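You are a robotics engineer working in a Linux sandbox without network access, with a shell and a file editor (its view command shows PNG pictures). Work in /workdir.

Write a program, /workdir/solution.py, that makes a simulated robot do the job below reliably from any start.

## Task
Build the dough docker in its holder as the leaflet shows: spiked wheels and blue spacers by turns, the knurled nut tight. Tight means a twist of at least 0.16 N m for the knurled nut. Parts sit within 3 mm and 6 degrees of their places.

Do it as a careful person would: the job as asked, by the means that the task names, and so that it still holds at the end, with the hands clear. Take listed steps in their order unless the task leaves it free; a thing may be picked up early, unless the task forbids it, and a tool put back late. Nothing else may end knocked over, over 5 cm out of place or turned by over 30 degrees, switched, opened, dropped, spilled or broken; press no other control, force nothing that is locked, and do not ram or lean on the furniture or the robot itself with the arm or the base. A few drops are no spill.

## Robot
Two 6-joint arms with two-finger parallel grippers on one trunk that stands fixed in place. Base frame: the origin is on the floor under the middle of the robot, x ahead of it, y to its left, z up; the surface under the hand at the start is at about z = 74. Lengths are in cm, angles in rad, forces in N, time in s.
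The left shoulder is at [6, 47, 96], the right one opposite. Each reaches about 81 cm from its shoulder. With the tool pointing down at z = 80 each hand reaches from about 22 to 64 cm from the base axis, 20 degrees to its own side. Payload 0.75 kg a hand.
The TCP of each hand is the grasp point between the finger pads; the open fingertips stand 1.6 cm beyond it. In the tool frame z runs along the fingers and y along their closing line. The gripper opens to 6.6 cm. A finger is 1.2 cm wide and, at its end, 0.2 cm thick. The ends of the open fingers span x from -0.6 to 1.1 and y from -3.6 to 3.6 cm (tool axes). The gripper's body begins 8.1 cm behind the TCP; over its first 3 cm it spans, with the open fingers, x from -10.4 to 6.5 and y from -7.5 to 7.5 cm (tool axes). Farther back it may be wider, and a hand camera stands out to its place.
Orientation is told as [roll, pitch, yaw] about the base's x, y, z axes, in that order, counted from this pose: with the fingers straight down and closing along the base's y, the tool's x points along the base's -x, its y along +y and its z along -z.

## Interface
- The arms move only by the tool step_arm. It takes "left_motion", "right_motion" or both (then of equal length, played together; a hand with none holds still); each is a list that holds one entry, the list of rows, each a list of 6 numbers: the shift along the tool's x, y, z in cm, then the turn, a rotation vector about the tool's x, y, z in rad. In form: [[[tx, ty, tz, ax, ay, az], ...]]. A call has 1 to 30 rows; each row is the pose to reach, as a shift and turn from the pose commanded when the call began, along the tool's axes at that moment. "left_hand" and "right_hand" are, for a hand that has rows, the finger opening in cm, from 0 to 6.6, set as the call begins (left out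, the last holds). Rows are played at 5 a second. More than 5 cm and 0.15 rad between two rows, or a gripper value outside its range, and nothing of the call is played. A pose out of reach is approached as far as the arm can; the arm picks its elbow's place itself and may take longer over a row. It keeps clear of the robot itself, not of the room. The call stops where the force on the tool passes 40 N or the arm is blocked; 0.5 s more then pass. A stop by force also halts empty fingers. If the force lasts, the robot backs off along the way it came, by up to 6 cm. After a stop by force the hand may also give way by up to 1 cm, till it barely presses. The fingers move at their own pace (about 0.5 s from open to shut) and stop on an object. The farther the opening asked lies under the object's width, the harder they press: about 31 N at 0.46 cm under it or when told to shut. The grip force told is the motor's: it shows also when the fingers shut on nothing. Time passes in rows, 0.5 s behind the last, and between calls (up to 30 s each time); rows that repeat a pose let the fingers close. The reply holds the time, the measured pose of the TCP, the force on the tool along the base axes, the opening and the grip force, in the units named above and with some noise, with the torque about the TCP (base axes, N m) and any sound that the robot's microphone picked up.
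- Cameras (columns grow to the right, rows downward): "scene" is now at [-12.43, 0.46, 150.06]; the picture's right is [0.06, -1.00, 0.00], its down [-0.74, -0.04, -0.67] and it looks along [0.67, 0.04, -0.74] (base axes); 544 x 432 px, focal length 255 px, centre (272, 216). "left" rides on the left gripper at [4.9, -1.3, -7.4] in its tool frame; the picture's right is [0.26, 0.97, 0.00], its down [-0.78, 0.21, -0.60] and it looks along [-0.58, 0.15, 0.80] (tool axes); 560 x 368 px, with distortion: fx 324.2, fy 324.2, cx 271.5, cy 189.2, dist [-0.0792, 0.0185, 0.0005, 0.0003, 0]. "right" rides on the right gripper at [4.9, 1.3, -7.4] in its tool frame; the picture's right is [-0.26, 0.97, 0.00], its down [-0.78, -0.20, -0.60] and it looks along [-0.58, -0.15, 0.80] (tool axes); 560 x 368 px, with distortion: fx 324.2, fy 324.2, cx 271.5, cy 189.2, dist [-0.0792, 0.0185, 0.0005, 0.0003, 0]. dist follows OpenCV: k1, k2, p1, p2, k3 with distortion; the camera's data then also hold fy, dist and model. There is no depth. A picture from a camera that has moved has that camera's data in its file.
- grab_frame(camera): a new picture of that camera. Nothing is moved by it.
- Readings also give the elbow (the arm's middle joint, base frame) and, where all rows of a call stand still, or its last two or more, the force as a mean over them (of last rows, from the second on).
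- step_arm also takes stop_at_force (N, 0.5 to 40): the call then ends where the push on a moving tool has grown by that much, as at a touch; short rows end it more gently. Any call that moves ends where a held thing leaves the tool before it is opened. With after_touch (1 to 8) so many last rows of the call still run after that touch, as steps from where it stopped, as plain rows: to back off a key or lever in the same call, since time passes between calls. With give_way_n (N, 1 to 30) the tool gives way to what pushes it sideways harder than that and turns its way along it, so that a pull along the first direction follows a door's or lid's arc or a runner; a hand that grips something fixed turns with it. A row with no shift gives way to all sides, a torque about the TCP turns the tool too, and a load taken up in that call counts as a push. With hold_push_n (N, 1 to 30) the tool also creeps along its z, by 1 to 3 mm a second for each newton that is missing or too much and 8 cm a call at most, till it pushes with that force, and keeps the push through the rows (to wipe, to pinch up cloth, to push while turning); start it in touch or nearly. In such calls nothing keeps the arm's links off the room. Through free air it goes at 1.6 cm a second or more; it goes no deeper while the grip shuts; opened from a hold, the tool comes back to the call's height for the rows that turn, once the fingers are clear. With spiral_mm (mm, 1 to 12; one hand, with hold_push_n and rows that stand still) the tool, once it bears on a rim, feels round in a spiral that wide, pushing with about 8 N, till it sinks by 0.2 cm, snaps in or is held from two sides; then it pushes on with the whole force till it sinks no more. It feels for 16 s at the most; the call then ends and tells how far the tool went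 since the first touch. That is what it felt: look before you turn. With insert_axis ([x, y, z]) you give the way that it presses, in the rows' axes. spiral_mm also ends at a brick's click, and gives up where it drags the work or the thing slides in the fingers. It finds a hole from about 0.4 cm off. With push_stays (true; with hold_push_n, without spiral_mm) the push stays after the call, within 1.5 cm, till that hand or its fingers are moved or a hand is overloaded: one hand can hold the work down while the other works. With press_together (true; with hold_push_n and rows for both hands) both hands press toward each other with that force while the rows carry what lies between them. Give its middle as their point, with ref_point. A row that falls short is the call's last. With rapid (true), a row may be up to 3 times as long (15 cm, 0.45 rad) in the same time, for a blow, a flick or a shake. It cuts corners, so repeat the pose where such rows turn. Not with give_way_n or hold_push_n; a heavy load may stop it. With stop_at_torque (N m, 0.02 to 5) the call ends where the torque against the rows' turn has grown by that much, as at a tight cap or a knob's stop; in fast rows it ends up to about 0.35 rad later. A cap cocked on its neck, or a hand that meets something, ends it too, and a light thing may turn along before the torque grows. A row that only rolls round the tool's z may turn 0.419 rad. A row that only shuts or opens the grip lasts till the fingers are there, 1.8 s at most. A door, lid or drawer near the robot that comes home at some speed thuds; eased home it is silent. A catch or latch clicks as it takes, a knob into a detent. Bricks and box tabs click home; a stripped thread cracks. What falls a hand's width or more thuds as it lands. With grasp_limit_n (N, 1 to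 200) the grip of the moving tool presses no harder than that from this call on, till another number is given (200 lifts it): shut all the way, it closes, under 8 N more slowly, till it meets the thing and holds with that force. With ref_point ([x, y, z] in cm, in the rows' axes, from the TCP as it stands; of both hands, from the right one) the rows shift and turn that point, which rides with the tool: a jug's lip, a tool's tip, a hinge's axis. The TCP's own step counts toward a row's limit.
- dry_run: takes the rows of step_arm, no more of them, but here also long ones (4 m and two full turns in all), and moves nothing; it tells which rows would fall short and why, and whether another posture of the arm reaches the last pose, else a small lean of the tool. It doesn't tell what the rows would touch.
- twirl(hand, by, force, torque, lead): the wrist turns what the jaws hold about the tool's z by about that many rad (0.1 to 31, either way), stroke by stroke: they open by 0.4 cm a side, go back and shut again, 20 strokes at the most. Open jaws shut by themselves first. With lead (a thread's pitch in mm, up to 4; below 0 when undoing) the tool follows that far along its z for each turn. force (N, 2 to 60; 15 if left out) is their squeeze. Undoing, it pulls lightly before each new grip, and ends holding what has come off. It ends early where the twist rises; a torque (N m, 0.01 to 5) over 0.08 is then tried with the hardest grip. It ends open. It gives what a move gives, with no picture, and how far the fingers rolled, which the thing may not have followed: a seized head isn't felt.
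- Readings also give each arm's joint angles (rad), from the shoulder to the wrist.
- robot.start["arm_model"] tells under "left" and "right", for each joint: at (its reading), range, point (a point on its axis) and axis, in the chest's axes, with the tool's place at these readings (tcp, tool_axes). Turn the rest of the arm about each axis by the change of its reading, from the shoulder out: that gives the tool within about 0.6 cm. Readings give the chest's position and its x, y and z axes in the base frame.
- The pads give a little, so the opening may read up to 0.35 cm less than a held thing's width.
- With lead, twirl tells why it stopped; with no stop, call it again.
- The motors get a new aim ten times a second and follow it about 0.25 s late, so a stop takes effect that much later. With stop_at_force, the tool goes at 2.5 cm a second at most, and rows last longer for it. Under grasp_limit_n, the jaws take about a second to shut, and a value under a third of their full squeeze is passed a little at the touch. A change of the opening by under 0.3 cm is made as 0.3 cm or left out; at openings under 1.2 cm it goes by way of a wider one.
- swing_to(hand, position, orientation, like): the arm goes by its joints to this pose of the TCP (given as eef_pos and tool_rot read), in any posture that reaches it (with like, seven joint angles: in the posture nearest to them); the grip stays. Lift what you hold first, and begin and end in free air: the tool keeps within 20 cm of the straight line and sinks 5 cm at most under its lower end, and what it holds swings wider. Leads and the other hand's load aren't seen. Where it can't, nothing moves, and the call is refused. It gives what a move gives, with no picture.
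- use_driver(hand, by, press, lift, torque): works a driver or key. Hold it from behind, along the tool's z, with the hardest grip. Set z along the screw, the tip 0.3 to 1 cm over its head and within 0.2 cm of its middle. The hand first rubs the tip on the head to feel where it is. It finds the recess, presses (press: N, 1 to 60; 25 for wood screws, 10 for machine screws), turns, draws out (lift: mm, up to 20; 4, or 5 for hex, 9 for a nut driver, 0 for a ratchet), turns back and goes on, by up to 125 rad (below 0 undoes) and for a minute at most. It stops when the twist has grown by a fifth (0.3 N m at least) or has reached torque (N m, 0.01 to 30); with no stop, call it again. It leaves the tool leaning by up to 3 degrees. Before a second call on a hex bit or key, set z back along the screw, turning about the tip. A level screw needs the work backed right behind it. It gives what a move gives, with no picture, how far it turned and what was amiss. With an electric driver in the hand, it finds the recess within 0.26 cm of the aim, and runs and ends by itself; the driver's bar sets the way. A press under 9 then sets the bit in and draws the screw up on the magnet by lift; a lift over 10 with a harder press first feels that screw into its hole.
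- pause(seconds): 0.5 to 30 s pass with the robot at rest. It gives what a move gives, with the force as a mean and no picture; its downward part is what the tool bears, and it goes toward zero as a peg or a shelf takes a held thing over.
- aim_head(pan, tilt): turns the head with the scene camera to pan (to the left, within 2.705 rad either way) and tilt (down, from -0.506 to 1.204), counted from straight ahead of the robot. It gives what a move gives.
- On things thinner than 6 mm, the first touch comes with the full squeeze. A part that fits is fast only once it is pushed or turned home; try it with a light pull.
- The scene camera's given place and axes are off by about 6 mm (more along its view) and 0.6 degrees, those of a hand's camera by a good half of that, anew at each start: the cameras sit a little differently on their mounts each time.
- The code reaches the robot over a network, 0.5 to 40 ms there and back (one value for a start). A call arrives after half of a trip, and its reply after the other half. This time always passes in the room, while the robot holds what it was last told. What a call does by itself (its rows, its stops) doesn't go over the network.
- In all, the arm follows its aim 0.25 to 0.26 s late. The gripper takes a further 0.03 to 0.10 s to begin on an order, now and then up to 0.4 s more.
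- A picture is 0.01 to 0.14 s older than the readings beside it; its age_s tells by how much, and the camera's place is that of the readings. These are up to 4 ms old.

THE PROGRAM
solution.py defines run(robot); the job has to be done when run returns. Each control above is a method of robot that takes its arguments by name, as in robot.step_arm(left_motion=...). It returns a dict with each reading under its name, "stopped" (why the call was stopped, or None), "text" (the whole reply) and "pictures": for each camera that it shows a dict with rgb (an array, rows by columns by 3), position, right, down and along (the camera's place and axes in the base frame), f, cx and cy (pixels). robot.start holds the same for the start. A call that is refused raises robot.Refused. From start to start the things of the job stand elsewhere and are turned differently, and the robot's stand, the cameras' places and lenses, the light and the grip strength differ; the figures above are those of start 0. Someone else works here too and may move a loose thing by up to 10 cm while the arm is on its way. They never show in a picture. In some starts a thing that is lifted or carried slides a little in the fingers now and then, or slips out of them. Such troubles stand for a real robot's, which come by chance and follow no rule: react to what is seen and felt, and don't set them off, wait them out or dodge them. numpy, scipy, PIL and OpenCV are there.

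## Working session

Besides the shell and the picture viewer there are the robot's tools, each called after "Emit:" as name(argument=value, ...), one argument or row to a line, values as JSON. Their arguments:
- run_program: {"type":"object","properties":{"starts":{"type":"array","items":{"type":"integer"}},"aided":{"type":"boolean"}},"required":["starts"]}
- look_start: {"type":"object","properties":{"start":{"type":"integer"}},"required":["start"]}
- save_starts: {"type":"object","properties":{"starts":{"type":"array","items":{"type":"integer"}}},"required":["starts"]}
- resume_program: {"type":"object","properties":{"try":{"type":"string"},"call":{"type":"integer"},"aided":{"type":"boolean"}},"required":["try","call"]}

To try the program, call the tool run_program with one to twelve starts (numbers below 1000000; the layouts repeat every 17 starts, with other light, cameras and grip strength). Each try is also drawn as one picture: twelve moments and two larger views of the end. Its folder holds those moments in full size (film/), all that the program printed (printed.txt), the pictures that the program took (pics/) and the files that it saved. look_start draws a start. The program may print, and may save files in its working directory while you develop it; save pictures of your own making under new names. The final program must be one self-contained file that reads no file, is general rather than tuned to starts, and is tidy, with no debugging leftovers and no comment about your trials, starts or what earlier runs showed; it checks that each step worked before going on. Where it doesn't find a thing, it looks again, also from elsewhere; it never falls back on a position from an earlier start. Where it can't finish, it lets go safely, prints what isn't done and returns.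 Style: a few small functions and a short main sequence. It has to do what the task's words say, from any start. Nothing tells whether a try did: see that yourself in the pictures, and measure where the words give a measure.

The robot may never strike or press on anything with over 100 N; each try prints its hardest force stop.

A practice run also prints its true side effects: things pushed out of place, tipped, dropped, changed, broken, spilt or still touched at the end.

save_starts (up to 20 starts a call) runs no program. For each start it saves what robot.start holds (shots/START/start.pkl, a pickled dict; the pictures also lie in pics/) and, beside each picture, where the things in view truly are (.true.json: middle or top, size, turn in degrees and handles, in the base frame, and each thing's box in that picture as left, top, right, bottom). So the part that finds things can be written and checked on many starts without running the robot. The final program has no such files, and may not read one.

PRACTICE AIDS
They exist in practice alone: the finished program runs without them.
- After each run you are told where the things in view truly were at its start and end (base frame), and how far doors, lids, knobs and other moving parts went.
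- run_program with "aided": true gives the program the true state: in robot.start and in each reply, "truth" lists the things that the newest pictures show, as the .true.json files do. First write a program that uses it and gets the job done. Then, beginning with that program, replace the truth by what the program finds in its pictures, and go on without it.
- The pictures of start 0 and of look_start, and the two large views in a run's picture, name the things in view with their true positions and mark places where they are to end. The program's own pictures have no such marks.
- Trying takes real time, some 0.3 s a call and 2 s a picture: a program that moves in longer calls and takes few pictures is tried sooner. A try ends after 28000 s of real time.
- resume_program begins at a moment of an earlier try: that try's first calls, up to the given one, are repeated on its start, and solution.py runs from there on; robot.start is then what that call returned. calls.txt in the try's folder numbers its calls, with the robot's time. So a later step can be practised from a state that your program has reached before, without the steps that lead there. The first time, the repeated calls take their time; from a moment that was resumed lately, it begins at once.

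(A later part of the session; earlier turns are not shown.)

```bash
cd /workdir; cat src/h_pick.py src/i_holder.py src/j_tip.py
```

```text
# ---------------------------------------------------------------- picking up and putting down

PAD_X, HOVER = 0.3, shift(z=-4.5)
LEANS = (0, 0.2, 0.45, 0.65, -0.3)
FAR_LEANS = (0, 0.3, -0.3, 0.6, -0.6, -0.75, -0.9)


def table_grip(point, yaw, lean, pad_x=PAD_X):
    """The tool pose whose pads lie over a point of the table, with the fingertips just clear of it."""
    height = 0.12 + 0.5 * abs(np.sin(lean)) + 0.55 * np.cos(lean)
    return tool(point + (0, 0, height), yaw, lean) @ shift(-pad_x, 0, -1.1)


def righting(kind, held):
    """The lean that has a part in the hand most nearly upright, and by how much that falls short."""
    x, _, z = held[:3, 2] * (1 if kind.name == "nut" else -np.sign(held[2, 2]))
    lean = np.clip(np.arctan2(x, -z), min(FAR_LEANS), max(LEANS))
    return lean, np.arccos(min(1, x * np.sin(lean) - z * np.cos(lean)))


def part_grips(thing, ways):
    """The grips on a round part for some (cost, arm, lean), best those that can set it upright.

    On a wheel each finger lies between two spikes.
    """
    yaws = heading(thing.pose) + (YAWS[1::2] if thing.kind is WHEEL else YAWS)
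    grips = [(cost, arm, table_grip(thing.pose[:3, 3], yaw, lean)) for cost, arm, lean in ways for yaw in yaws]
    return [Option(cost + 20 * righting(thing.kind, inverse(grip) @ thing.pose @ thing.kind.lying)[1], arm,
                   [grip @ HOVER, grip], 2 * thing.kind.radius) for cost, arm, grip in grips]


def withdraw(arm, width):
    """Lets go and backs out along the fingers."""
    arm.let_go(wide(width))
    arm.slide(arm.pose @ HOVER)


def shut_on(arm, width, **options):
    """Squeezes a thing of some width; unless the fingers meet it, the hand backs out again."""
    arm.grip(width - 0.75, **options)
    if arm.squeeze < 15 or arm.opening > width + 0.2:
        withdraw(arm, width)
        raise Unfinished("the fingers did not get hold")


def take(arm, grip, width, feel=1.2):
    for short in (2.8, 1.6):
        arm.slide(grip @ shift(z=-short), wide(width))
    arm.land(grip, feel)
    shut_on(arm, width)


def refit(view, thing):
    """Fits a thing as it was known to lie, else in every other way and leaning; tells whether that succeeded."""
    kinds = RESTS[thing.kind.name]
    alike = [(kind, thing.pose, 0.005) for kind in kinds if kind.height == thing.kind.height]
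    others = [(kind, thing.pose @ turn(z=yaw), 0.1) for kind in kinds if kind.radius for yaw in kind.turns]
    for guesses in (alike, others):
        fits = [(view.seek(kind.solids, pose, [0.6, 0.6, 0.2, tilt, tilt, 0.1], 1.0, (8, 5, 3, 2)), kind)
                for kind, pose, tilt in guesses]
        if good := [(fit.support / kind.least, kind, fit.pose) for fit, kind in fits if fit.support > kind.least]:
            _, thing.kind, thing.pose = max(good, key=lambda entry: entry[0])
            return True
    return False


def measure(bench, arm, thing):
    """Looks at a thing from close by and gives it as it lies now."""
    def distance(other):
        return norm(other.pose[:2, 3] - thing.pose[:2, 3])

    view = bench.look(arm)
    bench.note(view)
    found = min(bench.lying(thing.kind), key=distance, default=None)
    if found and distance(found) < 3:
        if refit(view, found):
            return found
        bench.things.remove(found)
    raise Unfinished(f"the {thing.kind.name} is not where it was")


def easiest(bench, things, grips):
    """Of some things, the one that has the best of all grips(thing), or None."""
    found = [(option.cost, thing) for thing in things if (option := bench.choose(grips(thing), but=[thing]))]
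    return min(found, key=lambda entry: entry[0], default=(0, None))[1]


def pick(bench, thing, grips):
    """Takes a thing up by the best of grips(thing), each a pose to look from and one to grip at.

    Gives the arm that holds it, or None if there is no such grip.
    """
    for _ in range(4):
        option = thing and bench.choose(grips(thing), but=[thing])
        if option is None:
            return None
        arm, kind = option.arm, thing.kind
        bench.travel(arm, option.poses[0], OPEN)
        thing = measure(bench, arm, thing)
        option = bench.choose([one for one in grips(thing) if one.arm is arm and arm.miss(one.poses[0]) < 2.5], [thing])
        if option and thing.kind is kind:
            take(arm, option.poses[1], option.width)
            bench.things.remove(thing)
            pose = inverse(arm.pose) @ lifted(thing.pose, arm.pose[2, 3] - option.poses[1][2, 3])
            arm.held = Thing(UPRIGHT[thing.kind.name], pose @ thing.kind.lying)
            arm.slide(lifted(arm.pose, 5))
            return arm
    raise Unfinished(f"found no good grip on the {thing.kind.name}")


def put_down(bench, arm, toward, avoid=()):
    """Lays what a hand holds on a free spot of the table, well in reach of the arm toward."""
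    kind, held = arm.held.kind, arm.held.pose
    spots = GRID[::12, ::12].reshape(-1, 2)
    obstacles = bench.obstacles() + [footprint(thing)[0] for thing in avoid]
    room = np.min([gap(obstacle, spots) for obstacle in obstacles] + [bench.room[cell(spots)] - 4], axis=0)
    free = np.minimum(room, bench.inside(spots)) > (kind.radius or 8) + 3
    costs = 0.3 * np.maximum(norm(spots - toward.shoulder[:2], axis=1) - 52, 0) + 0.05 * norm(spots - arm.pose[:2, 3], axis=1)
    costs += 0.5 * np.maximum(29 - spots[:, 0], 0)
    rests = ([table_grip(np.zeros(3), 0, righting(kind, held)[0])] if kind.radius else
             [lying @ inverse(held) for lying in [frame.lying for frame in LYING_FRAMES] + [shift(-8, 0, -FOOT)]])
    poses = [(cost, on_table(*spot, yaw) @ rest)
             for cost, spot in zip(costs[free], spots[free]) for yaw in YAWS[::2] for rest in rests]
    option = bench.choose([Option(cost, arm, [lifted(pose, 5), lifted(pose, 2)]) for cost, pose in poses if pose[2, 2] < -0.6])
    if option is None:
        raise Unfinished(f"no free spot for the {kind.name}")
    bench.travel(arm, option.poses[0])
    arm.land(lifted(option.poses[0], -4.9))
    place = arm.pose @ held
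    withdraw(arm, arm.opening)
    if kind is FRAME:
        kind = max(LYING_FRAMES, key=lambda frame: (place @ inverse(frame.lying))[2, 2])
    elif kind is NUT and abs(place[2, 2]) < 0.4:
        kind = NUT_ON_RIM
    place = place @ inverse(kind.lying)
    bench.things.append(Thing(kind, on_table(*place[:2, 3], heading(place))))


def move_part(bench, things, toward=None, avoid=()):
    """Carries one of some round parts to a better spot, with whichever hand can."""
    def grips(thing):
        return part_grips(thing, [(abs(lean), arm, lean) for arm in bench.arms if not arm.held for lean in FAR_LEANS])

    arm = pick(bench, easiest(bench, things, grips), grips)
    if arm is None:
        raise Unfinished("no part is to be had that is needed now")
    put_down(bench, arm, toward or arm, avoid)


# ---------------------------------------------------------------- bringing the holder in reach

# The tool's poses, in the frame's axes, for holding the axle's top with the closing line along the handle.
# They lean such that the hand's camera sees the frame's foot.
TOP_GRIPS = [tool((0, 0, -2.3), yaw, 0.2) @ shift(-PAD_X, 0, -0.3) for yaw in (np.pi / 2, -np.pi / 2)]


def straight_down(arm, point, roll=0.0):
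    """The tool pose that points down at a point with the last joint at roll."""
    way = point - arm.shoulder
    pose = tool(point, np.arctan2(way[1], way[0]) + np.pi)
    return pose @ turn(z=roll - arm.joints_for(pose)[5])


def top_grips(bench, arm, seat, spare=1.0):
    """The grips by which an arm can set the frame on a seat, with the back of the hand clear of the leaflet."""
    return [grip for grip in TOP_GRIPS if bench.room[cell(apply(seat @ grip, HAND_BALLS[6, :3]))] > -2
            and arm.reaches(seat @ grip, spare) and arm.reaches(lifted(seat @ grip, 5), spare)]


def suits(bench, taker, holder, spare):
    """Whether, with the holder there, one arm can set the frame in and either arm can turn the nut."""
    seat = holder @ SEAT
    return top_grips(bench, taker, seat, spare) and any(
        arm.reaches(straight_down(arm, seat[:3, 3] + (0, 0, 1.8)), spare) for arm in bench.arms)


def trail(holder, way, length):
    """The holder on its way when it is pulled by its ring: it swings round as a trailer of some length does."""
    count, poses = int(norm(way) / 2) + 1, [holder @ SOCKET]
    for _ in range(count):
        front = poses[-1][:3, 3] + way / count
        tail = apply(poses[-1], (length, 0, 0)) - front
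        poses.append(upright(front, np.arctan2(tail[1], tail[0])))
    return [Thing(HOLDER, pose @ inverse(SOCKET)) for pose in poses[1:]]


def plan_pull(bench, taker):
    """The least troublesome pull that makes the holder suit: its way, its sweep, and the things in that."""
    plans, socket = [], (bench.holder.pose @ SOCKET)[:3, 3]
    for way in block(range(-30, 11, 2), range(-24, 25, 2), [0]):
        trails = [trail(bench.holder.pose, way, length) for length in (16, 40)]
        if all(suits(bench, taker, holders[-1].pose, 1.8) for holders in trails):
            sweep = sum(trails, [])
            corners = np.vstack([apply(holder.pose, PLATE) for holder in sweep])
            margin = min(bench.room[cell(corners)].min(), bench.inside(corners).min(), gap(ROBOT_BASE, corners).min() - 2.4)
            blockers = [thing for thing in bench.things if overlaps(thing, sweep, 0.7)]
            shoulders = np.array([arm.shoulder[:2] for arm in bench.arms if norm(socket + way - arm.shoulder) < 69])
            relays = sum(norm(shoulders - thing.pose[:2, 3], axis=1).min() > 66 for thing in bench.things if thing.kind.radius)
            cost = norm(way) + 5 * relays + sum(6 if thing.kind.radius else 40 for thing in blockers) + 20 * max(0, 2 - margin)
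            plans.append((cost, way, sweep, blockers))
    if not plans:
        raise Unfinished("the holder cannot be brought in reach")
    return min(plans, key=lambda plan: plan[0])[1:]


def ring_grips(bench, way):
    """Ways to take the holder by its ring and pull it, best along the closing line."""
    point = (bench.holder.pose @ SOCKET)[:3, 3] + (0, 0, 1.3)
    grips = [(abs(lean) + 2 * abs(np.cos(yaw - np.arctan2(way[1], way[0]))), table_grip(point, yaw, lean))
             for yaw in YAWS for lean in FAR_LEANS]
    return [Option(cost, arm, [grip @ shift(z=-9), grip, shift(*way) @ grip], 2 * RING_RADIUS)
            for cost, grip in grips for arm in bench.free_arms(point)]


def pull(bench, way):
    """Pulls the holder some way by its ring, taking some weight off it, and finds it again."""
    option = bench.choose(ring_grips(bench, way), but=[bench.holder])
    if option is None:
        raise Unfinished("no way to grip the holder")
    arm, (hover, grip, _) = option.arm, option.poses
    bench.travel(arm, hover, OPEN)
    fit = bench.look(arm).seek(HOLDER.solids, bench.holder.pose, [0.6, 0.6, 0.4, 0.01, 0.01, 0.03], 1.0)
    if fit.support < 0.55:
        raise Unfinished("the holder is not where it was")
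    grip = shift(*(fit.pose @ SOCKET - bench.holder.pose @ SOCKET)[:3, 3]) @ grip
    take(arm, grip, option.width)
    start, gone, lead = lifted(arm.pose, 2), 0 * way, 2 * way / norm(way)
    for _ in range(3):
        poses = line(shift(*gone) @ start, shift(*way + lead) @ start, 0.7)
        free = arm.follow([arm.joints_for(pose) for pose in poses], free=False)
        gone = (arm.pose - start)[:3, 3] * (1, 1, 0)
        if not free or norm(way - gone) < 1:
            break
        lead += (way - gone) / max(1, norm(way - gone) / 2)
    if arm.squeeze > 5:
        arm.slide(shift(*gone) @ lifted(start, -2), free=False)
    withdraw(arm, option.width)
    bench.holder = trail(bench.holder.pose, gone, 20)[-1]
    locate_holder(bench)
    calibrate(bench, arm, 1)


def bring_holder(bench, taker):
    """Pulls the holder to where the arms can do their work, first clearing its way."""
    for _ in range(12):
        if suits(bench, taker, bench.holder.pose, 1.25):
            return
        way, sweep, blockers = plan_pull(bench, taker)
        if any(thing.kind.radius for thing in blockers):
            move_part(bench, [thing for thing in blockers if thing.kind.radius], avoid=sweep)
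        else:
            pull(bench, way / np.ceil(norm(way) / 10))
    raise Unfinished("the holder did not come in reach")


# ---------------------------------------------------------------- finding the axle's tip

def beside(arm, pose, tip):
    """Two poses, turned as a given one, in which the camera sees the tip on either side of the fingers."""
    seen = apply(inverse(pose), tip)
    return [arm.eased(pose @ shift(*seen - (x, y * arm.sign, 5.6)), tip) for x, y in ((1.5, 4.7), (0.5, -4.6))]


def tip_rays(view, guess, reach):
    """Where a view shows an even grey disc with edges along the thread's outline: (score, way from the camera)."""
    colour = view.colour * np.float32((1, 4, 1))
    slope = (cv2.Sobel(colour, -1, 1, 0) + 1j * cv2.Sobel(colour, -1, 0, 1)) / 8
    power = (abs(slope) ** 2).sum(2)
    grain = (slope ** 2).sum(2) / (power + 0.012 ** 2)
    layers = np.float32(np.dstack([grain.real, grain.imag, power / (power + 0.012 ** 2), view.colour[..., 2]]))
    steps = np.linspace(-reach, reach, 171)
    points = guess + block(steps, steps, [0])
    pixels = view.project(points)

    def around(pattern):
        return sample(layers, pixels[:, None] + view.project(pattern) - view.project(guess))

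    face = around(guess + np.r_[ring(0.17, 0, 12), ring(0.08, 0, 6)]).mean(1)
    score = -0.45 * face[:, 2] - np.maximum(abs(face[:, 3]) - 0.2, 0)
    for corners in (lathed((0.39, -1.3), (0.39, -0.1), (0.29, 0)), ring(0.29, 0)):
        outline, _, normals = view.outline(guess + corners)
        upper = outline[:, 2] > guess[2] - 1.29
        found = around(outline[upper])
        score += ((found[..., 0] - 1j * found[..., 1]) * (normals[upper] @ (1, 1j)) ** 2).real.mean(1) / 2
    score = np.float32(score * (sample(view.hidden, pixels[None])[0] == 0)).reshape(171, 171)
    peaks = np.flatnonzero((score > 0.15) & (score == cv2.dilate(score, np.ones((15, 15)))))
    return [(score.flat[peak], points[peak] - view.pose[:3, 3]) for peak in peaks]


def find_tip(views, guess, reach):
    """The point near a guess where the rays of two views best meet on the axle's end, and their score."""
    cameras, best = np.array([view.pose[:3, 3] for view in views]), (guess, 0.0)
    for pair in product(*[tip_rays(view, guess, reach) for view in views]):
        scores, rays = map(np.array, zip(*pair))
        lengths = np.linalg.lstsq(rays.T * (1, -1), cameras[1] - cameras[0], rcond=None)[0]
        ends = cameras + lengths[:, None] * rays
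        score = scores.mean() - 0.4 * norm(ends[0] - ends[1]) ** 2 - 0.5 * ((ends[:, 2].mean() - guess[2]) / reach) ** 2
        if score > best[1]:
            best = ends.mean(0), score
    return best


def sight_tip(bench, arm, poses, guess, reach=2.0):
    """Looks at the tip from two poses beside it; gives its place and the last view."""
    bench.travel(arm, poses[0])
    views = [bench.look(arm)]
    arm.slide(poses[1], pitch=3)
    views.append(bench.look(arm))
    tip, score = find_tip(views, guess, reach)
    if score < 0.25:
        raise Unfinished("the axle's tip is not where it should be")
    return tip, views[1]
```

```bash
cd /workdir; cat src/k_frame.py src/l_thread.py src/m_nut.py src/n_main.py
```

```text
# ---------------------------------------------------------------- the frame

HANDLE_WIDTH, AXLE_WIDTH = 2.6, 1.0


def handle_grips(thing, arm):
    """Ways to take the lying frame by the near end of its handle."""
    frame = thing.pose @ thing.kind.lying
    point = np.r_[apply(frame, (9.9, 0, HANDLE_Z))[:2], thing.pose[2, 3]]
    grips = [(abs(lean) + flip, table_grip(point, heading(frame) + flip * np.pi, lean))
             for lean in (-0.7, -0.5, -0.25, 0, 0.25, 0.5) for flip in (0, 1)]
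    return [Option(cost, arm, [grip @ shift(z=-9), grip], HANDLE_WIDTH) for cost, grip in grips]


def hold_out(bench, giver, grips):
    """Turns the frame upright where the other hand can take it by one of the grips."""
    taker, options = bench.other(giver), []
    for point in block((34, 41), (-9, 0, 9), (TABLE + 24, TABLE + 29)):
        for yaw in YAWS:
            for tilt in (0, -0.3, 0.3):
                frame = upright(point, yaw) @ turn(x=tilt)
                pose = frame @ inverse(giver.held.pose)
                if giver.reaches(pose) and any(
                        all(taker.reaches(stop, 1.5) for stop in [frame @ grip] + beside(taker, frame @ grip, point))
                        for grip in grips):
                    options.append(Option(10 * abs(tilt), giver, [pose, pose @ HOVER @ HOVER]))
    option = bench.choose(options)
    if option is None:
        raise Unfinished("no place to hand the frame over")
    bench.travel(giver, option.poses[0])


def hand_over(bench, giver):
    """Passes the frame from the hand that has its handle to the other, which takes the top of its axle."""
    taker = bench.other(giver)
    grips = top_grips(bench, taker, bench.seat)
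    hold_out(bench, giver, grips)
    frame = giver.pose @ giver.held.pose
    option = bench.choose([Option(0, taker, beside(taker, frame @ grip, frame[:3, 3]) + [frame @ grip], AXLE_WIDTH)
                           for grip in grips], [giver.held])
    if option is None:
        raise Unfinished("no way to take the frame by its axle")
    tip, _ = sight_tip(bench, taker, option.poses, frame[:3, 3], 3.5)
    error = shift(*tip - frame[:3, 3])
    taker.slide(error @ option.poses[2] @ HOVER)
    take(taker, error @ option.poses[2], AXLE_WIDTH, 0)
    taker.held = Thing(FRAME, inverse(taker.pose) @ error @ frame)
    withdraw(giver, OPEN)
    giver.slide(giver.pose @ HOVER)


def sight_frame(bench, arm):
    """The poses of the frame in the hand and of its seat, from one picture by that hand."""
    view, pinch = arm.look(), arm.pose @ arm.held.pose @ PINCH
    frame = best_of(view.fit(FRAME_FROM_ABOVE, pinch @ turn(x=tilt) @ turn(z=yaw) @ shift(z=drop),
                             [0.08, 0.25, 0.3, 0.05, 0.012, 0.1], (12, 8, 5, 3, 2))
                    for tilt, yaw, drop in block(np.linspace(-0.24, 0.24, 7), np.linspace(-0.3, 0.3, 5), (0, -0.7)))
    view.hide(FRAME.solids, frame.pose @ inverse(PINCH), 2)
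    view.hide(finger_solids(arm.opening), arm.pose)
    holder = view.seek(HOLDER.solids, bench.holder.pose, [0.5, 0.5, 0.15, 0.01, 0.01, 0.02], 0.8)
    if frame.support < 0.55 or holder.support < 0.6:
        raise Unfinished("the frame is not to be seen over the holder")
    socket = apply(holder.pose @ SOCKET, (0, 0, RING_TOP))
    return (inverse(arm.pose) @ frame.pose @ inverse(PINCH),
            upright(socket, heading(holder.pose)) @ shift(z=-RING_TOP) @ inverse(SOCKET) @ SEAT)


def is_seated(bench, arm):
    """Whether the foot of the frame in a hand is seen to be down in the socket."""
    with suppress(Unfinished):
        held, seat = sight_frame(bench, arm)
        foot = apply(inverse(seat) @ arm.pose @ held, (0, 0, FOOT))
        return norm(foot[:2]) < 1.4 and foot[2] < FOOT + 0.75
    return False


def insert(bench, arm):
    """Sets the frame's foot on the socket's rim at a slant, and sweeps it across till it drops in."""
    def at(along, high, slant=0.0, aside=0.0):
        side = np.sign(apply(inverse(seat), arm.shoulder)[0])
        return seat @ shift(side * along, aside, FOOT + high) @ turn(y=side * slant) @ shift(z=-FOOT) @ inverse(held)

    held, seat = arm.held.pose, bench.seat
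    nearer = (arm.shoulder - seat[:3, 3]) * (1, 1, 0)
    bench.travel(arm, shift(*5 * nearer / norm(nearer)) @ at(0, 10.5))
    for aside in (0, 0, 0.15, -0.15, 0, 0.25, -0.25):
        for _ in range(4):
            held, seat = sight_frame(bench, arm)
            if arm.miss(at(3, 5)) < 0.7:
                break
            arm.slide(at(3, 5))
        for high in (3.6, 2.9, 2.3):
            arm.slide(at(-0.45, high, 0.06, aside))
        for along, high, slant, pitch in ((-0.45, 1, 0.06, 0.7), (0.9, 0.7, 0.06, 0.25), (0, 0.1, 0, 0.25)):
            arm.slide(at(along, high, slant, aside), free=False, pitch=pitch)
        if is_seated(bench, arm):
            return
        arm.slide(at(0, 4), free=False)
        arm.slide(at(3, 5))
    raise Unfinished("the frame's foot did not go into the socket")


def set_frame(bench):
    """Takes the frame up by its handle, hands it over, sets it in the holder and sees that it stands there."""
    if bench.frame_is_out():
        holding = next((arm for arm in bench.arms if arm.held), None)
        if holding and holding.held.kind is not FRAME:
            put_down(bench, holding, holding)
            holding = None
        if holding:
            giver = holding if holding.opening > 1.5 * AXLE_WIDTH else bench.other(holding)
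        else:
            giver = bench.free_arms(bench.lying(FRAME)[0].pose[:3, 3])[0]
        taker = bench.other(giver)
        bring_holder(bench, taker)
        if not (holding or pick(bench, next(iter(bench.lying(FRAME)), None), lambda thing: handle_grips(thing, giver))):
            raise Unfinished("no way to grip the frame")
        if giver.held:
            hand_over(bench, giver)
        insert(bench, taker)
        withdraw(taker, AXLE_WIDTH)
    tip = bench.seat[:3, 3]
    option = bench.choose([Option(0, arm, beside(arm, tool(tip, yaw, 0.4), tip))
                           for arm in bench.arms for yaw in YAWS])
    if option is None:
        raise Unfinished("no arm reaches the axle")
    sight_tip(bench, option.arm, option.poses, tip)
    bench.built.append(FRAME)


# ---------------------------------------------------------------- wheels and spacers

def over_axle(bench, arm, held):
    """The best way to hold a part level at the axle: two poses beside the tip, then on it and down the axle."""
    tip = bench.seat[:3, 3]
    poses = [upright(tip, yaw) @ inverse(held) for yaw in YAWS]
    return bench.choose([Option(0, arm, beside(arm, pose, tip) + [pose, lifted(pose, -5)]) for pose in poses], [bench.holder])


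def fetch(bench, kind):
    """Has a hand hold a part of this kind such that it can put it on the axle; gives that arm."""
    def grips(thing):
        return part_grips(thing, ways if thing.kind is kind else [])

    for arm in bench.arms:
        if arm.held:
            return arm
    ways = [(onward.cost + 2 * abs(lean - 0.4), arm, lean) for arm in bench.arms for lean in LEANS
            if (onward := over_axle(bench, arm, inverse(table_grip(np.zeros(3), 0, lean))))]
    if not ways:
        raise Unfinished("no arm reaches the axle")
    for _ in range(4):
        if arm := pick(bench, easiest(bench, bench.lying(kind), grips), grips):
            return arm
        move_part(bench, bench.lying(kind), min(ways, key=lambda way: way[0])[1])
    raise Unfinished(f"no {kind.name} has come to lie upright and in reach")


def aim_at_tip(bench, arm):
    """Sights the tip and the held part; gives the pose that sets the part on the tip."""
    option = over_axle(bench, arm, arm.held.pose)
    if option is None:
        raise Unfinished(f"no way to hold the {arm.held.kind.name} over the axle")
    tip, view = sight_tip(bench, arm, option.poses, bench.seat[:3, 3])
    fit = view.seek(arm.held.kind.solids, arm.pose @ arm.held.pose, [0.3] * 3 + [0.03, 0.03, 0.1], 0.4, (16, 10, 6, 3, 2))
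    if fit.support < 0.55:
        raise Unfinished(f"the {arm.held.kind.name} is not to be seen in the hand")
    arm.held.pose = inverse(arm.pose) @ fit.pose
    return shift(*tip - (option.poses[2] @ arm.held.pose)[:3, 3]) @ option.poses[2]


def slip_on(bench, arm):
    """Lowers the held part over the tip, trying a little aside if it does not sink; gives the pose at the tip."""
    for aside in np.r_[np.zeros((2, 3)), ring(0.13, 0, 3), -ring(0.13, 0, 3)]:
        goal = shift(*aside) @ aim_at_tip(bench, arm)
        for height in (1.7, 1.0):
            arm.slide(lifted(goal, height), pitch=2.5)
        arm.settle(lifted(goal, 0.4))
        if arm.sink(lifted(goal, -0.7)) < 0.5 and arm.sink(lifted(goal, -1.2)) < 0.95:
            return goal
        arm.slide(lifted(goal, 3))
    raise Unfinished(f"the {arm.held.kind.name} did not go over the tip")


def guide_down(bench, arm, depth):
    """Guides the held part some way down the axle, righting the frame if that leans, and lets it drop."""
    goal, kind = slip_on(bench, arm), arm.held.kind
    back = bench.way_upright((goal @ arm.held.pose)[:3, 3])
    way = back * (norm(back) > 0.4) - (0, 0, depth)
    for share in (0.55, 1):
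        if arm.sink(shift(*share * way) @ goal) > 0.6:
            arm.slide(lifted(goal, 3))
            raise Unfinished(f"the {kind.name} did not slide down the axle")
    arm.let_go(wide(2 * kind.radius))
    arm.slide(lifted(goal, 4))


def tops_stack(bench, kind, height):
    """Whether the top of the stack is seen to be blue for a spacer, and a light face for a wheel."""
    for slant in (0.3, 0.6, 0):
        if view := bench.look_at(apply(bench.seat, (0, 0, height)), 15 - height, slant):
            pixels = view.project(apply(bench.seat, [ring(radius, height) for radius in (0.7, 1.0, 1.3)]))
            light, _, blue = cv2.split(sample(view.colour, pixels))
            is_light = np.median(light[2]) > np.median(view.colour[..., 0]) - 0.2
            if kind is (SPACER if np.mean(blue > 0.4) > 0.12 else is_light and WHEEL):
                return True
    return False


def thread_part(bench):
    """Puts the next part on the axle, unless one has fallen onto it, and sees that it lies on top."""
    kind = ORDER[len(bench.built)]
    top = COLLAR + sum(part.height for part in bench.built)
    if not (bench.missing()[kind.name] and tops_stack(bench, kind, top + kind.height)):
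        guide_down(bench, fetch(bench, kind), min(5, -top - 0.5))
        if not tops_stack(bench, kind, top + kind.height) and search(bench):
            raise Unfinished(f"the {kind.name} is not on the axle")
    bench.built.append(kind)


# ---------------------------------------------------------------- the nut

NUT_WIDTH, STROKE = 2 * NUT.radius, 2.85
NUT_FOOT = -1.05  # under the tip, halfway down the thread
NUT_GRIP = np.array([0, 0, 2.1])  # the TCP over the nut's foot, with the fingertips clear of the top wheel
TIGHT = 0.18  # N m over the twist of the freely running nut


def seat_nut(bench):
    """Sets the nut on the tip, where it stays without the hand."""
    arm = fetch(bench, NUT)
    slip_on(bench, arm)
    arm.sink(arm.pose)
    arm.let_go(wide(NUT_WIDTH))
    arm.slide(lifted(arm.pose, 4))


def across(bench, arm):
    """The angle of the last joint at which the fingers close across the holder."""
    return (arm.joints_for(tool(bench.seat[:3, 3], heading(bench.seat)))[5] + np.pi / 2) % np.pi - np.pi / 2


def sight_nut(bench, arm, guess, roll):
    """Opens the hand, turns it to roll and finds the nut between the fingers."""
    arm.grip(OPEN)
    arm.roll(roll)
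    fit = bench.look(arm).seek(NUT.solids, shift(*guess), [0.4] * 3 + [0.04, 0.04, 0.1], 1.0, (16, 10, 6, 3, 2))
    if fit.support < 0.68 or abs(fit.pose[2, 3] - bench.seat[2, 3] - NUT_FOOT) > 1.1:
        arm.slide(lifted(arm.pose, 4))
        raise Unfinished("the nut is not to be seen on the axle")
    return fit.pose[:3, 3]


def grip_nut(arm, place, roll, within, force):
    arm.settle(straight_down(arm, place + NUT_GRIP, roll), within)
    shut_on(arm, NUT_WIDTH, grasp_limit_n=force)


def straighten(bench, arm, nut, within):
    """Rights the frame, which a twist tilts, by shutting the fingers where the nut belongs; gives the nut's place."""
    for slack in np.linspace(0, 0.1, 6):
        nut = sight_nut(bench, arm, nut, across(bench, arm))
        back = bench.way_upright(nut)
        if norm(back) < within + slack:
            return nut
        grip_nut(arm, nut + back, across(bench, arm), 0.08, 25)
    withdraw(arm, OPEN)
    raise Unfinished("the frame does not stay upright")


def twist_home(arm, running):
    """Twists the gripped nut slowly till the readings show it tight, or it has turned too far for that."""
    twists = [0, 0]
    for _ in range(24):
        arm.play([arm.aim @ turn(z=0.025)] * 2)
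        twists.append(arm.twist - running)
        if np.mean(twists[-3:]) > TIGHT:
            return True
    return False


def screw_down(bench, arm, nut):
    """Turns the nut stroke by stroke till it is stopped, then twists it tight; gives its place."""
    runs = []
    for stroke in range(14):
        nut = sight_nut(bench, arm, nut, -STROKE)
        bench.way_upright(nut)
        grip_nut(arm, nut, -STROKE, 0.2, 25)
        if arm.roll(STROKE, pace=0.2, stop_at_torque=0.12, **({"hold_push_n": 4} if stroke == 0 else {})):
            runs.append(arm.twist)
        else:
            grip_nut(arm, straighten(bench, arm, nut, 0.25), across(bench, arm), 0.15, 200)
            if twist_home(arm, np.median(runs or 0.06)):
                return nut
    withdraw(arm, OPEN)
    raise Unfinished("the nut did not get tight")


def fit_nut(bench):
    """Puts the nut on, unless it is, and tightens it, leaving the frame upright."""
    if bench.lying(NUT) or any(arm.held for arm in bench.arms):
        seat_nut(bench)
    nut = apply(bench.seat, (0, 0, NUT_FOOT))
    option = bench.choose([Option(0, arm, [arm.eased(straight_down(arm, nut + (0, 0, 5.5), across(bench, arm)), nut)]
                                  + [straight_down(arm, nut + NUT_GRIP, roll) for roll in np.linspace(-2.5, 2.5, 9)], OPEN)
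                           for arm in bench.arms], [bench.holder])
    if option is None:
        raise Unfinished("no arm can turn the nut")
    arm = option.arm
    bench.travel(arm, option.poses[0], OPEN)
    nut = sight_nut(bench, arm, nut, across(bench, arm))
    arm.slide(straight_down(arm, nut + NUT_GRIP, across(bench, arm)))
    nut = screw_down(bench, arm, straighten(bench, arm, nut, 0.4))
    straighten(bench, arm, nut, 0.1)
    withdraw(arm, OPEN)


# ---------------------------------------------------------------- the job

def recover(bench, setbacks):
    """Looks over the bench again; after every second setback a held part is laid down, to be gripped anew."""
    bench.shunned += [arm.joints for arm in bench.arms if arm.miss(arm.rest) > 5]
    if bench.holder:
        bench.note(locate_holder(bench))
        calibrate(bench, bench.free_arms(bench.holder.pose[:3, 3])[0], 1)
        for arm in bench.arms:
            if arm.held and arm.opening > 1.5 * AXLE_WIDTH and setbacks % 2 == 0:
                put_down(bench, arm, arm)
        search(bench)


def attempt(bench, step):
    for setbacks in range(7):
        try:
            if setbacks:
                recover(bench, setbacks)
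            step(bench)
            bench.shunned = []
            return
        except (Unfinished, bench.robot.Refused) as trouble:
            print("Setback:", trouble)
    raise Unfinished


def clear_hands(bench):
    for arm in bench.arms:
        with suppress(Unfinished, bench.robot.Refused):
            if arm.held:
                put_down(bench, arm, arm)
        with suppress(Unfinished, bench.robot.Refused):
            bench.park(arm)


STEPS = [("find the things", survey), ("set the frame in the holder", set_frame),
         *[(f"put on {kind.name} {number // 2 + 1}", thread_part) for number, kind in enumerate(STACK)],
         ("put on the nut and tighten it", fit_nut)]


def run(robot):
    bench = Bench(robot)
    for number, (_, step) in enumerate(STEPS):
        try:
            attempt(bench, step)
        except Unfinished:
            print("Not done:", "; ".join(name for name, _ in STEPS[number:]))
            break
    else:
        print("The dough docker is built and its nut is tight.")
    clear_hands(bench)
```

```bash
cd /workdir; cat dev/harness.py dev/all.py dev/stress.py tools/build.py tools/lib.py tools/p.sh tools/t40.py tools/see2.py; ls runs | tail -30
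```

```text
# ================================================================ development harness
import pickle, io, base64, time, traceback, zlib, sys
np.set_printoptions(precision=2,suppress=True,linewidth=170)
LOG=[]; DEV=dict(n=0,truth=[],clock=0,bench=None)
class Proxy:
    def __init__(s,robot): s.robot=robot; s.start=robot.start; s.Refused=robot.Refused; DEV['truth']=robot.start.get('truth',[])
    def __getattr__(s,name):
        f=getattr(s.robot,name)
        def call(**k):
            r=f(**k); DEV['n']+=1; DEV['clock']=r.get('clock',DEV['clock']); DEV['reply']=r; DEV['truth']=r.get('truth',DEV['truth'])
            for p in r.get('pictures',{}).values(): p['n']=DEV['n']; p['cam']=k.get('camera')
            LOG.append(('call',DEV['n'],name,k,{a:b for a,b in r.items() if a!='pictures'}))
            if r.get('stopped') or 'out of reach' in r['text'] or 'sound' in r['text'].lower(): say('  !!',name,r.get('stopped'),[l[:160] for l in r['text'].split('\n') if 'reach' in l or 'sound' in l.lower()])
            return r
        return call
import builtins
TRACE=open('trace.txt','w')
def say(*a):
    builtins.print(f"[{DEV['n']} {DEV['clock']:.0f}s]",*a,file=TRACE,flush=True)
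def true(name,near=None):
    T=[t for t in DEV['truth'] if name in t['name']]
    if near is not None: T.sort(key=lambda t:norm(np.array(t['centre'][:2])-np.array(near)[:2]))
    return T
def brief(t): return t['name'].split()[-1],t['centre'],t['yaw'],t['tilt']
_fit=View.fit
def fit_logged(s,solids,guess,spread,*a,**k):
    f=_fit(s,solids,guess,spread,*a,**k)
    LOG.append(('fit',s.picture.get('n'),s.picture.get('cam'),s.pose.copy(),zlib.compress(s.hidden.tobytes()),[tuple(x) for x in solids],guess,f.pose,f.support,next(n for n in (sys._getframe(k).f_code.co_name for k in (1,2,3,4,5,6,7)) if n not in ('seek','<listcomp>','<genexpr>','best_of','fit_logged'))))
    return f
View.fit=fit_logged
_look=Arm.look
def look_logged(s):
    v=_look(s); LOG.append(('look',v.picture['n'],s.side,s.joints.copy(),s.opening,v.pose.copy(),s.pose,{k:x for k,x in v.picture.items() if k!='rgb'},DEV['truth'])); return v
Arm.look=look_logged
def _shared(): return dict(HOLDER=HOLDER,WHEEL=WHEEL,SPACER=SPACER,NUT=NUT,F0=LYING_FRAMES[0],F1=LYING_FRAMES[1],FRAME=FRAME,S1=RESTS['spacer'][1],N1=RESTS['nut'][1],N2=RESTS['nut'][2])
def freeze(o):
    if isinstance(o,Proxy): return ('@','robot')
    for k,v in _shared().items():
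        if o is v: return ('@',k)
    if isinstance(o,tuple) and hasattr(o,'_fields'): return ('@nt',type(o).__name__,[freeze(x) for x in o])
    if isinstance(o,Arm): return ('@',o.side)
    if isinstance(o,Thing): return ('@nt','Thing',[freeze(o.kind),o.pose])
    if isinstance(o,list): return [freeze(x) for x in o]
    return o
def thaw(o,env):
    if isinstance(o,tuple) and len(o) and isinstance(o[0],str) and o[0]=='@': return env[o[1]]
    if isinstance(o,tuple) and len(o) and isinstance(o[0],str) and o[0]=='@nt': return globals()[o[1]](*[thaw(x,env) for x in o[2]])
    if isinstance(o,list): return [thaw(x,env) for x in o]
    return o
def mark(b,label,**extra):
    fz=lambda d:{k:freeze(v) for k,v in d.items() if k!='reply'}
    open(f"cp_{DEV['n']}.bin",'wb').write(zlib.compress(pickle.dumps((DEV['n'],fz(b.__dict__),fz(b.left.__dict__),fz(b.right.__dict__),fz(extra)))))
    say('== mark',label)
def restore(robot,blob):
    n,B,L,R,extra=pickle.loads(zlib.decompress(blob)); DEV['n']=n
    b=Bench.__new__(Bench); env=dict(_shared(),robot=robot,left=Arm.__new__(Arm),right=Arm.__new__(Arm))
    for o,d in ((b,B),(env['left'],L),(env['right'],R)): o.__dict__.update({k:thaw(v,env) for k,v in d.items()})
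    b.left.errors=b.state[:12]; b.right.errors=b.state[12:24]
    if robot is not None and 'left_eef_pos' in robot.start:
        for a in b.arms: a.read(robot.start)
    DEV.update({k:thaw(v,env) for k,v in extra.items()})
    return b
import functools
def trace(name,after=None,before=None,cls=None):
    f=getattr(cls,name) if cls else globals()[name]
    @functools.wraps(f)
    def g(*a,**k):
        if before: say(name,*before(*a,**k))
        r=f(*a,**k)
        if after:
            try: say(' ',name,*after(r,*a,**k))
            except Exception as e: say(' ',name,'trace error',repr(e))
        return r
    setattr(cls,name,g) if cls else globals().__setitem__(name,g)
def tr(name,near=None):
    T=true(name,near)
    if near is not None and len(near)>2: T.sort(key=lambda t:norm(np.array(t['centre'])-near))
    return brief(T[0])[1:] if T else None
def force(arm): return DEV['reply'].get(arm.side+'_contact_force')
def hp(b): return b.holder.pose[:2,3],round(np.degrees(heading(b.holder.pose)),1),'true',tr('holder')
def sup(k=1):
    best={}
    for e in LOG[::-1]:
        if e[0]=='look': break
        if e[0]=='fit': best[len(e[5])]=max(best.get(len(e[5]),0),round(float(e[8]),2))
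    return best
def lean(p): return round(float(np.arccos(-p[2,2])*np.sign(p[2,0])),2)
def traces():
    trace('calibrate',lambda r,b,a,n:(a.side,*hp(b)))
    trace('locate_holder',lambda r,b:hp(b))
    trace('learn_from_holder',lambda r,b,a,v:(r,sup()),cls=Bench)
    trace('search',lambda r,b:(r,dict(Counter(t.kind.name for t in b.things))))
    trace('measure',lambda r,b,a,t:(a.side,'lean',lean(a.pose),r.kind.name,[k is r.kind for k in RESTS[r.kind.name]].index(True),sup(),r.pose[:3,3],'moved',round(norm(r.pose[:2,3]-t.pose[:2,3]),1),'true',tr(r.kind.name,r.pose[:2,3])))
    trace('shut_on',lambda r,a,w,**k:(w,a.opening,DEV['reply'][a.side+'_gripper_force']))
    trace('follow',lambda r,a,*x,**k:(r,a.pose[:3,3],force(a)),cls=Arm) if 0 else 0
    trace('land',lambda r,a,g,*f:((a.pose-g)[:3,3],force(a),[(round(e[4][a.side+'_eef_pos'][2]-DEV['reply'][a.side+'_eef_pos'][2],2),e[4][a.side+'_contact_force'][2]) for e in LOG[-5:-1] if e[0]=='call' and e[2]=='step_arm']),cls=Arm)
    trace('put_down',lambda r,b,*a:(b.things[-1].pose[:2,3],))
    trace('plan_pull',lambda r,b,t:(r[0],[(x.kind.name,x.pose[:2,3]) for x in r[2]]))
    trace('pull',lambda r,b,w:hp(b),lambda b,w:(w,*hp(b)))
    trace('hand_over',lambda r,b,g:(lean(b.other(g).pose),apply(b.other(g).pose@b.other(g).held.pose,(9.1,0,-8)),tr('frame')))
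    trace('find_tip',lambda r,v,g,h:(r[0],'off',r[0]-g,'score',round(float(r[1]),2)))
    trace('sight_frame',lambda r,b,w:(sup(),step_between(r[1]@shift(z=FOOT),w.pose@r[0]@shift(z=FOOT))*(1,1,1,57.3,57.3,57.3),'in hand',step_between(w.held.pose@PINCH,r[0]@PINCH)*(1,1,1,57.3,57.3,57.3),'seat',r[1][:3,3],tr('frame')))
    trace('is_seated',lambda r,b,a:(r,force(a)))
    trace('way_upright',lambda r,b,t:(round(b.asides[-1],2),round(norm(r),2)),cls=Bench)
    trace('settle',lambda r,a,g,*x:(r,(a.pose-g)[:3,3]),cls=Arm)
    trace('aim_at_tip',lambda r,b,a:(a.side,lean(a.pose),sup(),a.held.pose[:3,3],tr(a.held.kind.name,(a.pose@a.held.pose)[:3,3]),tr('frame')))
    trace('tops_stack',lambda r,b,k,h:(r,tr(k.name,apply(b.seat,(0,0,h-.6))),tr('frame')))
    trace('sight_nut',lambda r,b,a,g,h:(sup(),r,tr('nut'),tr('frame')))
    trace('twist_home',lambda r,a,run:(r,run,[e[4][a.side+'_torque'][2] for e in LOG[-26:] if e[0]=='call' and len(e[3].get(a.side+'_motion',[[]])[0])==2]))
    _roll=Arm.roll
    def roll(a,x,*o,**k):
        r=_roll(a,x,*o,**k)
        if k: say('  stroke',r,round(a.twist,2),round(a.joints[5],2),a.pose[:3,3],force(a),a.opening)
        return r
    Arm.roll=roll
    def marked(name):
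        f=globals()[name]
        def g(b,*a): r=f(b,*a); mark(b,name,step=1); return r
        globals()[name]=g
    marked('bring_holder'); marked('hand_over')
    _seat=seat_nut
    def seat(b): _seat(b); mark(b,'seat_nut',step=len(STEPS)-1)
    globals()['seat_nut']=seat
    _sink=Arm.sink
    def sink(a,g):
        r=_sink(a,g)
        if sys._getframe(1).f_code.co_name!='land': say('    sink',round(r,2),(a.pose-g)[:3,3],force(a),tr('frame') if a.held and a.held.kind is FRAME else '')
        return r
    Arm.sink=sink
    _pr=print
    def pr(*a,**k):
        if a and a[0]=='Setback:':
            e=a[1]; say('SETBACK',e,'@','>'.join(f.name for f in traceback.extract_tb(e.__traceback__) if f.name!='g')); DEV['setbacks']=DEV.get('setbacks',0)+1
            if DEV['setbacks']>=DEV.get('limit',12): raise KeyError('too many setbacks')
        else: _pr(*a,**k)
    globals()['print']=pr
def steps(b,first=None,last=99):
    for k,(name,step) in list(enumerate(STEPS))[DEV.get('step',0) if first is None else first:last+1]:
        attempt(b,step); mark(b,name,step=k+1)
    clear_hands(b)
def run(robot):
    traces(); robot=Proxy(robot); t=time.time()
    try:
        b=restore(robot,base64.b64decode(CHECKPOINT)) if CHECKPOINT else Bench(robot)
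        DEV['bench']=b; experiment(b)
    except Exception as e: traceback.print_exc(file=TRACE); builtins.print('ERROR',repr(e))
    say('end; real',round(time.time()-t),'cpu',round(time.process_time())); builtins.print('setbacks',DEV.get('setbacks',0))
    pickle.dump(LOG,open('log.pkl','wb'))
def experiment(b): steps(b)
def experiment(b):
    rng=np.random.default_rng(int(abs(b.left.joints.sum())*1e5)); DEV['limit']=16
    plan={int(k):int(rng.choice([0,1,1,1,2,2,3])) for k in rng.choice(np.arange(1,11),3,replace=False)}
    if rng.random()<.35: plan[10]=int(rng.choice([0,1,1,2,3]))
    if rng.random()<.3: plan[0]=int(rng.choice([0,1,1,3,4]))
    say('plan',plan); count={}
    _play=Arm.play
    def play(a,aims,opening=None,**o):
        k=len(b.built)
        if a.held and k in plan and a.held.kind is ORDER[k] and opening is None:
            count[k]=count.get(k,-1)+1
            if count[k]>=plan[k]:
                del plan[k]; cut=int(rng.integers(max(1,len(aims)//3),len(aims)+1)); name=a.held.kind.name
                _play(a,aims[:cut]); p=a.pose[:3,3]; say('INJECT',name,k,p)
                try: return _play(a,[a.aim]*4,min(OPEN,a.opening+1.5))
                finally: b.robot.grab_frame(camera='scene'); say('  lies',tr(name,p[:2]),'holder',tr('holder'))
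        return _play(a,aims,opening,**o)
    Arm.play=play
    steps(b)
import sys,glob,base64
src=''.join(open(f).read() for f in sorted(glob.glob('/workdir/src/[a-y]_*.py')))
if len(sys.argv)>1:
    cp=base64.b64encode(open(sys.argv[2],'rb').read()).decode() if len(sys.argv)>2 else ''
    src+=open('/workdir/dev/harness.py').read()+f'\nCHECKPOINT={cp!r}\n'+open(f'/workdir/dev/{sys.argv[1]}.py').read()
compile(src,'solution.py','exec'); open('/workdir/solution.py','w').write(src); print('built',len(src.split('\n')),'lines')
import sys,json,glob,pickle,time; sys.path.insert(0,'/workdir/tools')
exec(''.join(open(f).read() for f in sorted(glob.glob('/workdir/src/[a-y]_*.py'))))
from vis0 import tile
np.set_printoptions(precision=2,suppress=True,linewidth=170)
def load(f):
    pic=json.load(open(f+'.json')); pic['rgb']=cv2.imread(f+'.png')[:,:,::-1].copy(); return View(pic,camera_pose(pic))
def show(v,solids,pose,sc=3,span=2,pad=15,im=None,crop=True):
    if im is None: im=cv2.resize(v.picture['rgb'][:,:,::-1],None,fx=sc,fy=sc,interpolation=cv2.INTER_CUBIC)
    f=v.edges(solids,pose,span)
    if not f: return im
    P,px,n,g=f; u=v.project(P)
    for a,b,k in zip(u,px,g):
        cv2.circle(im,tuple(map(int,np.round(((a+.5)*sc-.5)*16))),12,(0,0,255) if k and norm(a-b)<1.2 else (0,255,255),-1,cv2.LINE_AA,4)
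    if not crop: return im
    lo=np.maximum(u.min(0)-pad,0).astype(int)*sc; hi=(u.max(0)+pad).astype(int)*sc
    return im[lo[1]:hi[1],lo[0]:hi[0]]
class Fake:
    def __init__(s,start): s.start=start
def start(s): return pickle.load(open(f'/workdir/shots/{s}/start.pkl','rb'))
def things(s):
    th={}
    for f in glob.glob(f'/workdir/shots/{s}/pics/*.true.json'):
        for t in json.load(open(f))['things']: th[(t['name'],tuple(t['centre']))]=t
    return list(th.values())
import zlib,os
def log(run): return pickle.load(open(f'/workdir/runs/{run}/log.pkl','rb'))
def looks(run,only=None):
    out={}; L=[e for e in log(run) if e[0]=='look']
    for side in ('left','right'):
        E=[e for e in L if e[2]==side]; F=sorted(glob.glob(f'/workdir/runs/{run}/pics/*_{side}.png'),key=lambda f:int(f.split('/')[-1].split('_')[0]))
        for e,f in zip(E,F[len(F)-len(E):]):
            _,n,side,joints,opening,pose,tcp,pic,truth=e
            if only is not None and n not in only: continue
            v=View(dict(pic,rgb=cv2.imread(f)[:,:,::-1].copy()),pose); v.hide(finger_solids(opening),tcp)
            v.side,v.joints,v.tcp,v.truth,v.opening,v.n,v.file=side,joints,tcp,truth,opening,n,f; out[n]=v
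    return dict(sorted(out.items()))
def label(im,s): 
    im=np.ascontiguousarray(im); cv2.putText(im,str(s),(3,13),0,.45,(0,0,0),3); cv2.putText(im,str(s),(3,13),0,.45,(255,255,255),1); return im
def bundle(views,model,m,msig,poses,spread,spans=(10,6,4,3,2,2),extra=None):
    m0=np.array(m,float); m=m0.copy(); N=len(m); X=np.zeros((len(views),6))
    for span in spans:
        obs=[]
        S=model(m); dS=[model(m+1e-3*e) for e in np.eye(N)]
        C=np.vstack([s.corners for s in S]); dC=np.array([np.vstack([s.corners for s in d])-C for d in dS])/1e-3
        for v,p,x in zip(views,poses,X):
            T=p@moved(x); rows=[]
            for k,s in enumerate(S):
                if s.edge is None: continue
                only=[t if j==k else t._replace(edge=None) for j,t in enumerate(S)]
                f=v.edges(only,T,span)
                if not f: continue
                P,px,n,g=f; P=apply(inverse(T),P[g])
                if not len(P): continue
                # point on segment between two corners
                c=s.corners; off=sum(len(t.corners) for t in S[:k]); loc=apply(inverse(v.pose)@T,c); h=cv2.convexHull((loc[:,:2]/loc[:,2:]*324).astype(np.float32),returnPoints=False)[:,0]; h2=np.roll(h,-1)
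                d=c[h2]-c[h]; t=np.clip(((P[:,None]-c[h])*d).sum(2)/((d*d).sum(1)+1e-12),0,1); e=norm(c[h]+t[...,None]*d-P[:,None],axis=2).argmin(1); t=t[np.arange(len(P)),e][:,None]
                rows.append((P,dC[:,off+h[e]]*(1-t)+dC[:,off+h2[e]]*t,px[g],n[g]))
            obs.append((np.vstack([r[0] for r in rows]),np.concatenate([r[1] for r in rows],1),np.vstack([r[2] for r in rows]),np.vstack([r[3] for r in rows])))
        mm=m.copy()
        def res(z):
            r=[]
            for v,p,x,(P,dP,px,n) in zip(views,poses,z[N:].reshape(-1,6),obs):
                r.append(((v.project(apply(p@moved(x),P+np.tensordot(z[:N]-mm,dP,1)))-px)*n).sum(1))
            return np.concatenate(r)
        z=np.r_[m,X.ravel()]; pr=1/np.r_[msig,np.tile(spread,len(views))]**2; z0=np.r_[m0,X.ravel()*0]
        for it in range(4):
            r=res(z); J=np.array([res(z+1e-5*e)-r for e in np.eye(len(z))])/1e-5; W=J/(1+(r/(span/3))**2)**2
            Cv=inverse(W@J.T+np.diag(pr)); z=z-Cv@(W@r+pr*(z-z0))
        m=z[:N]; X=z[N:].reshape(-1,6); print(span,round(float(np.median(abs(res(z)))),2),m)
    print('sd',np.sqrt(np.diag(Cv))[:N]*.5)
    return m,[p@moved(x) for p,x in zip(poses,X)]
def checkpoint(run,n):
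    if 'restore' not in globals():
        h=open('/workdir/dev/harness.py').read(); exec(h.replace('View.fit=fit_logged','').replace('Arm.look=look_logged','').replace('def run(robot)','def run_(robot)').replace('precision=2','precision=3'),globals())
    return restore(None,open(f'/workdir/runs/{run}/cp_{n}.bin','rb').read())
def close():
    for run,n,t,f,pic,pose,tcp,opening in pickle.load(open('/workdir/v/close.pkl','rb')):
        def view(f=f,pic=pic,pose=pose,tcp=tcp,opening=opening):
            v=View(dict(pic,rgb=cv2.imread(f)[:,:,::-1].copy()),pose); v.hide(finger_solids(opening),tcp); v.tcp=tcp; return v
        yield run,n,t,view
def crop(v,p,r=55,sc=2):
    c=v.project(np.array(p,float)); return cv2.resize(cv2.getRectSubPix(v.picture['rgb'][:,:,::-1].copy(),(2*r,2*r),tuple(map(float,c))),None,fx=sc,fy=sc,interpolation=cv2.INTER_CUBIC)[::-1,::-1]
#!/bin/bash
# p.sh run [width] : the trace without tracebacks
f=/workdir/runs/$1/trace.txt; [ -f $f ] || f=/workdir/runs/$1/printed.txt
grep "^\[" $f | cut -c1-${2:-200}
# replays note on the survey views of earlier runs
exec(open('/workdir/tools/lib.py').read())
for run in sys.argv[1:]:
    n=min(int(f.split('_')[-1][:-4]) for f in glob.glob(f'/workdir/runs/{run}/cp_*.bin'))
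    b=checkpoint(run,n); V=looks(run,range(8,n+1)); b.things=[]; T={}
    for e in log(run):
        if e[0]=='call' and e[1]<=n:
            for t in e[4].get('truth',[]): T[t['name'],tuple(np.round(np.array(t['centre'])/1.5))]=t
    T=list(T.values())
    def score(tag):
        out=[]
        for t in b.things:
            c=[norm(np.array(x['centre'][:2])-t.pose[:2,3]) for x in T if t.kind.name in x['name'].split()[-1]]
            if min(c,default=9)>(2 if t.kind.radius else 3): out.append((t.kind.name,t.pose[:3,3].round(1).tolist()))
        return f'{tag}:{len(b.things)}'+(f' FALSE {out}' if out else '')
    f=sorted(glob.glob(f'/workdir/runs/{run}/pics/*_scene.png'))[1][:-4]
    v=load(f); fit=b.find_holder(v,[2,2,.3,.01,.01,.1]); v.pose=b.holder.pose@inverse(on_table(*fit.pose[:2,3],heading(fit.pose)))@v.pose
    t=time.time(); b.note(v); s=[score('head')]
    for k,v in V.items():
        a=b.left if v.side=='left' else b.right; v.pose=a.camera(v.joints,a.errors); b.note(v); s.append(score(k))
    print(run,*s,dict(b.missing()),round((time.time()-t)/len(s),1),flush=True)
# see2.py run n1,n2,.. callers scale cols [x0 y0 x1 y1]
import sys
exec(open('/workdir/tools/lib.py').read())
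run=sys.argv[1]; ns=[int(x) for x in sys.argv[2].split(',')]; who=sys.argv[3].split(',') if sys.argv[3] else None; sc=float(sys.argv[4]); cols=int(sys.argv[5]); box=[int(int(x)*sc) for x in sys.argv[6:10]]
L=log(run); V=looks(run,ns); ims=[]
for n,v in V.items():
    im=cv2.resize(v.picture['rgb'][:,:,::-1],None,fx=sc,fy=sc,interpolation=cv2.INTER_CUBIC); best={}
    for e in L:
        if e[0]=='fit' and e[1]==n and (who is None or e[9] in who):
            key=(e[9],len(e[5]),tuple(np.round(e[7][:2,3]/6)) if e[9]=='note' else 0)
            if key not in best or e[8]>=best[key][8]: best[key]=e
    txt=[]
    for key,e in best.items():
        v.pose=e[3]; v.hidden=np.frombuffer(zlib.decompress(e[4]),np.uint8).reshape(v.hidden.shape)
        if key[0]!='note' or e[8]>.3: show(v,[Solid(*s) for s in e[5]],e[7],sc,im=im,crop=False)
        if key[0]!='note': txt.append(f'{key[0][:9]} {e[8]:.2f}')
    if box: im=im[box[1]:box[3],box[0]:box[2]]
    ims.append(label(im[::-1,::-1],f'{n} {v.side} '+' '.join(txt)))
cv2.imwrite('/workdir/v/a.png',tile(ims,cols))
040_start15
040_start18
040_start19
040_start24
040_start28
040_start33
040_start4
040_start5
040_start8
040_start9
041_start0
041_start10
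041_start11
041_start3
041_start4
041_start6
041_start7
041_start9
042_start34
042_start35
042_start36
042_start37
042_start39
042_start40
042_start41
042_start44
042_start45
042_start46
042_start49
042_start50
```

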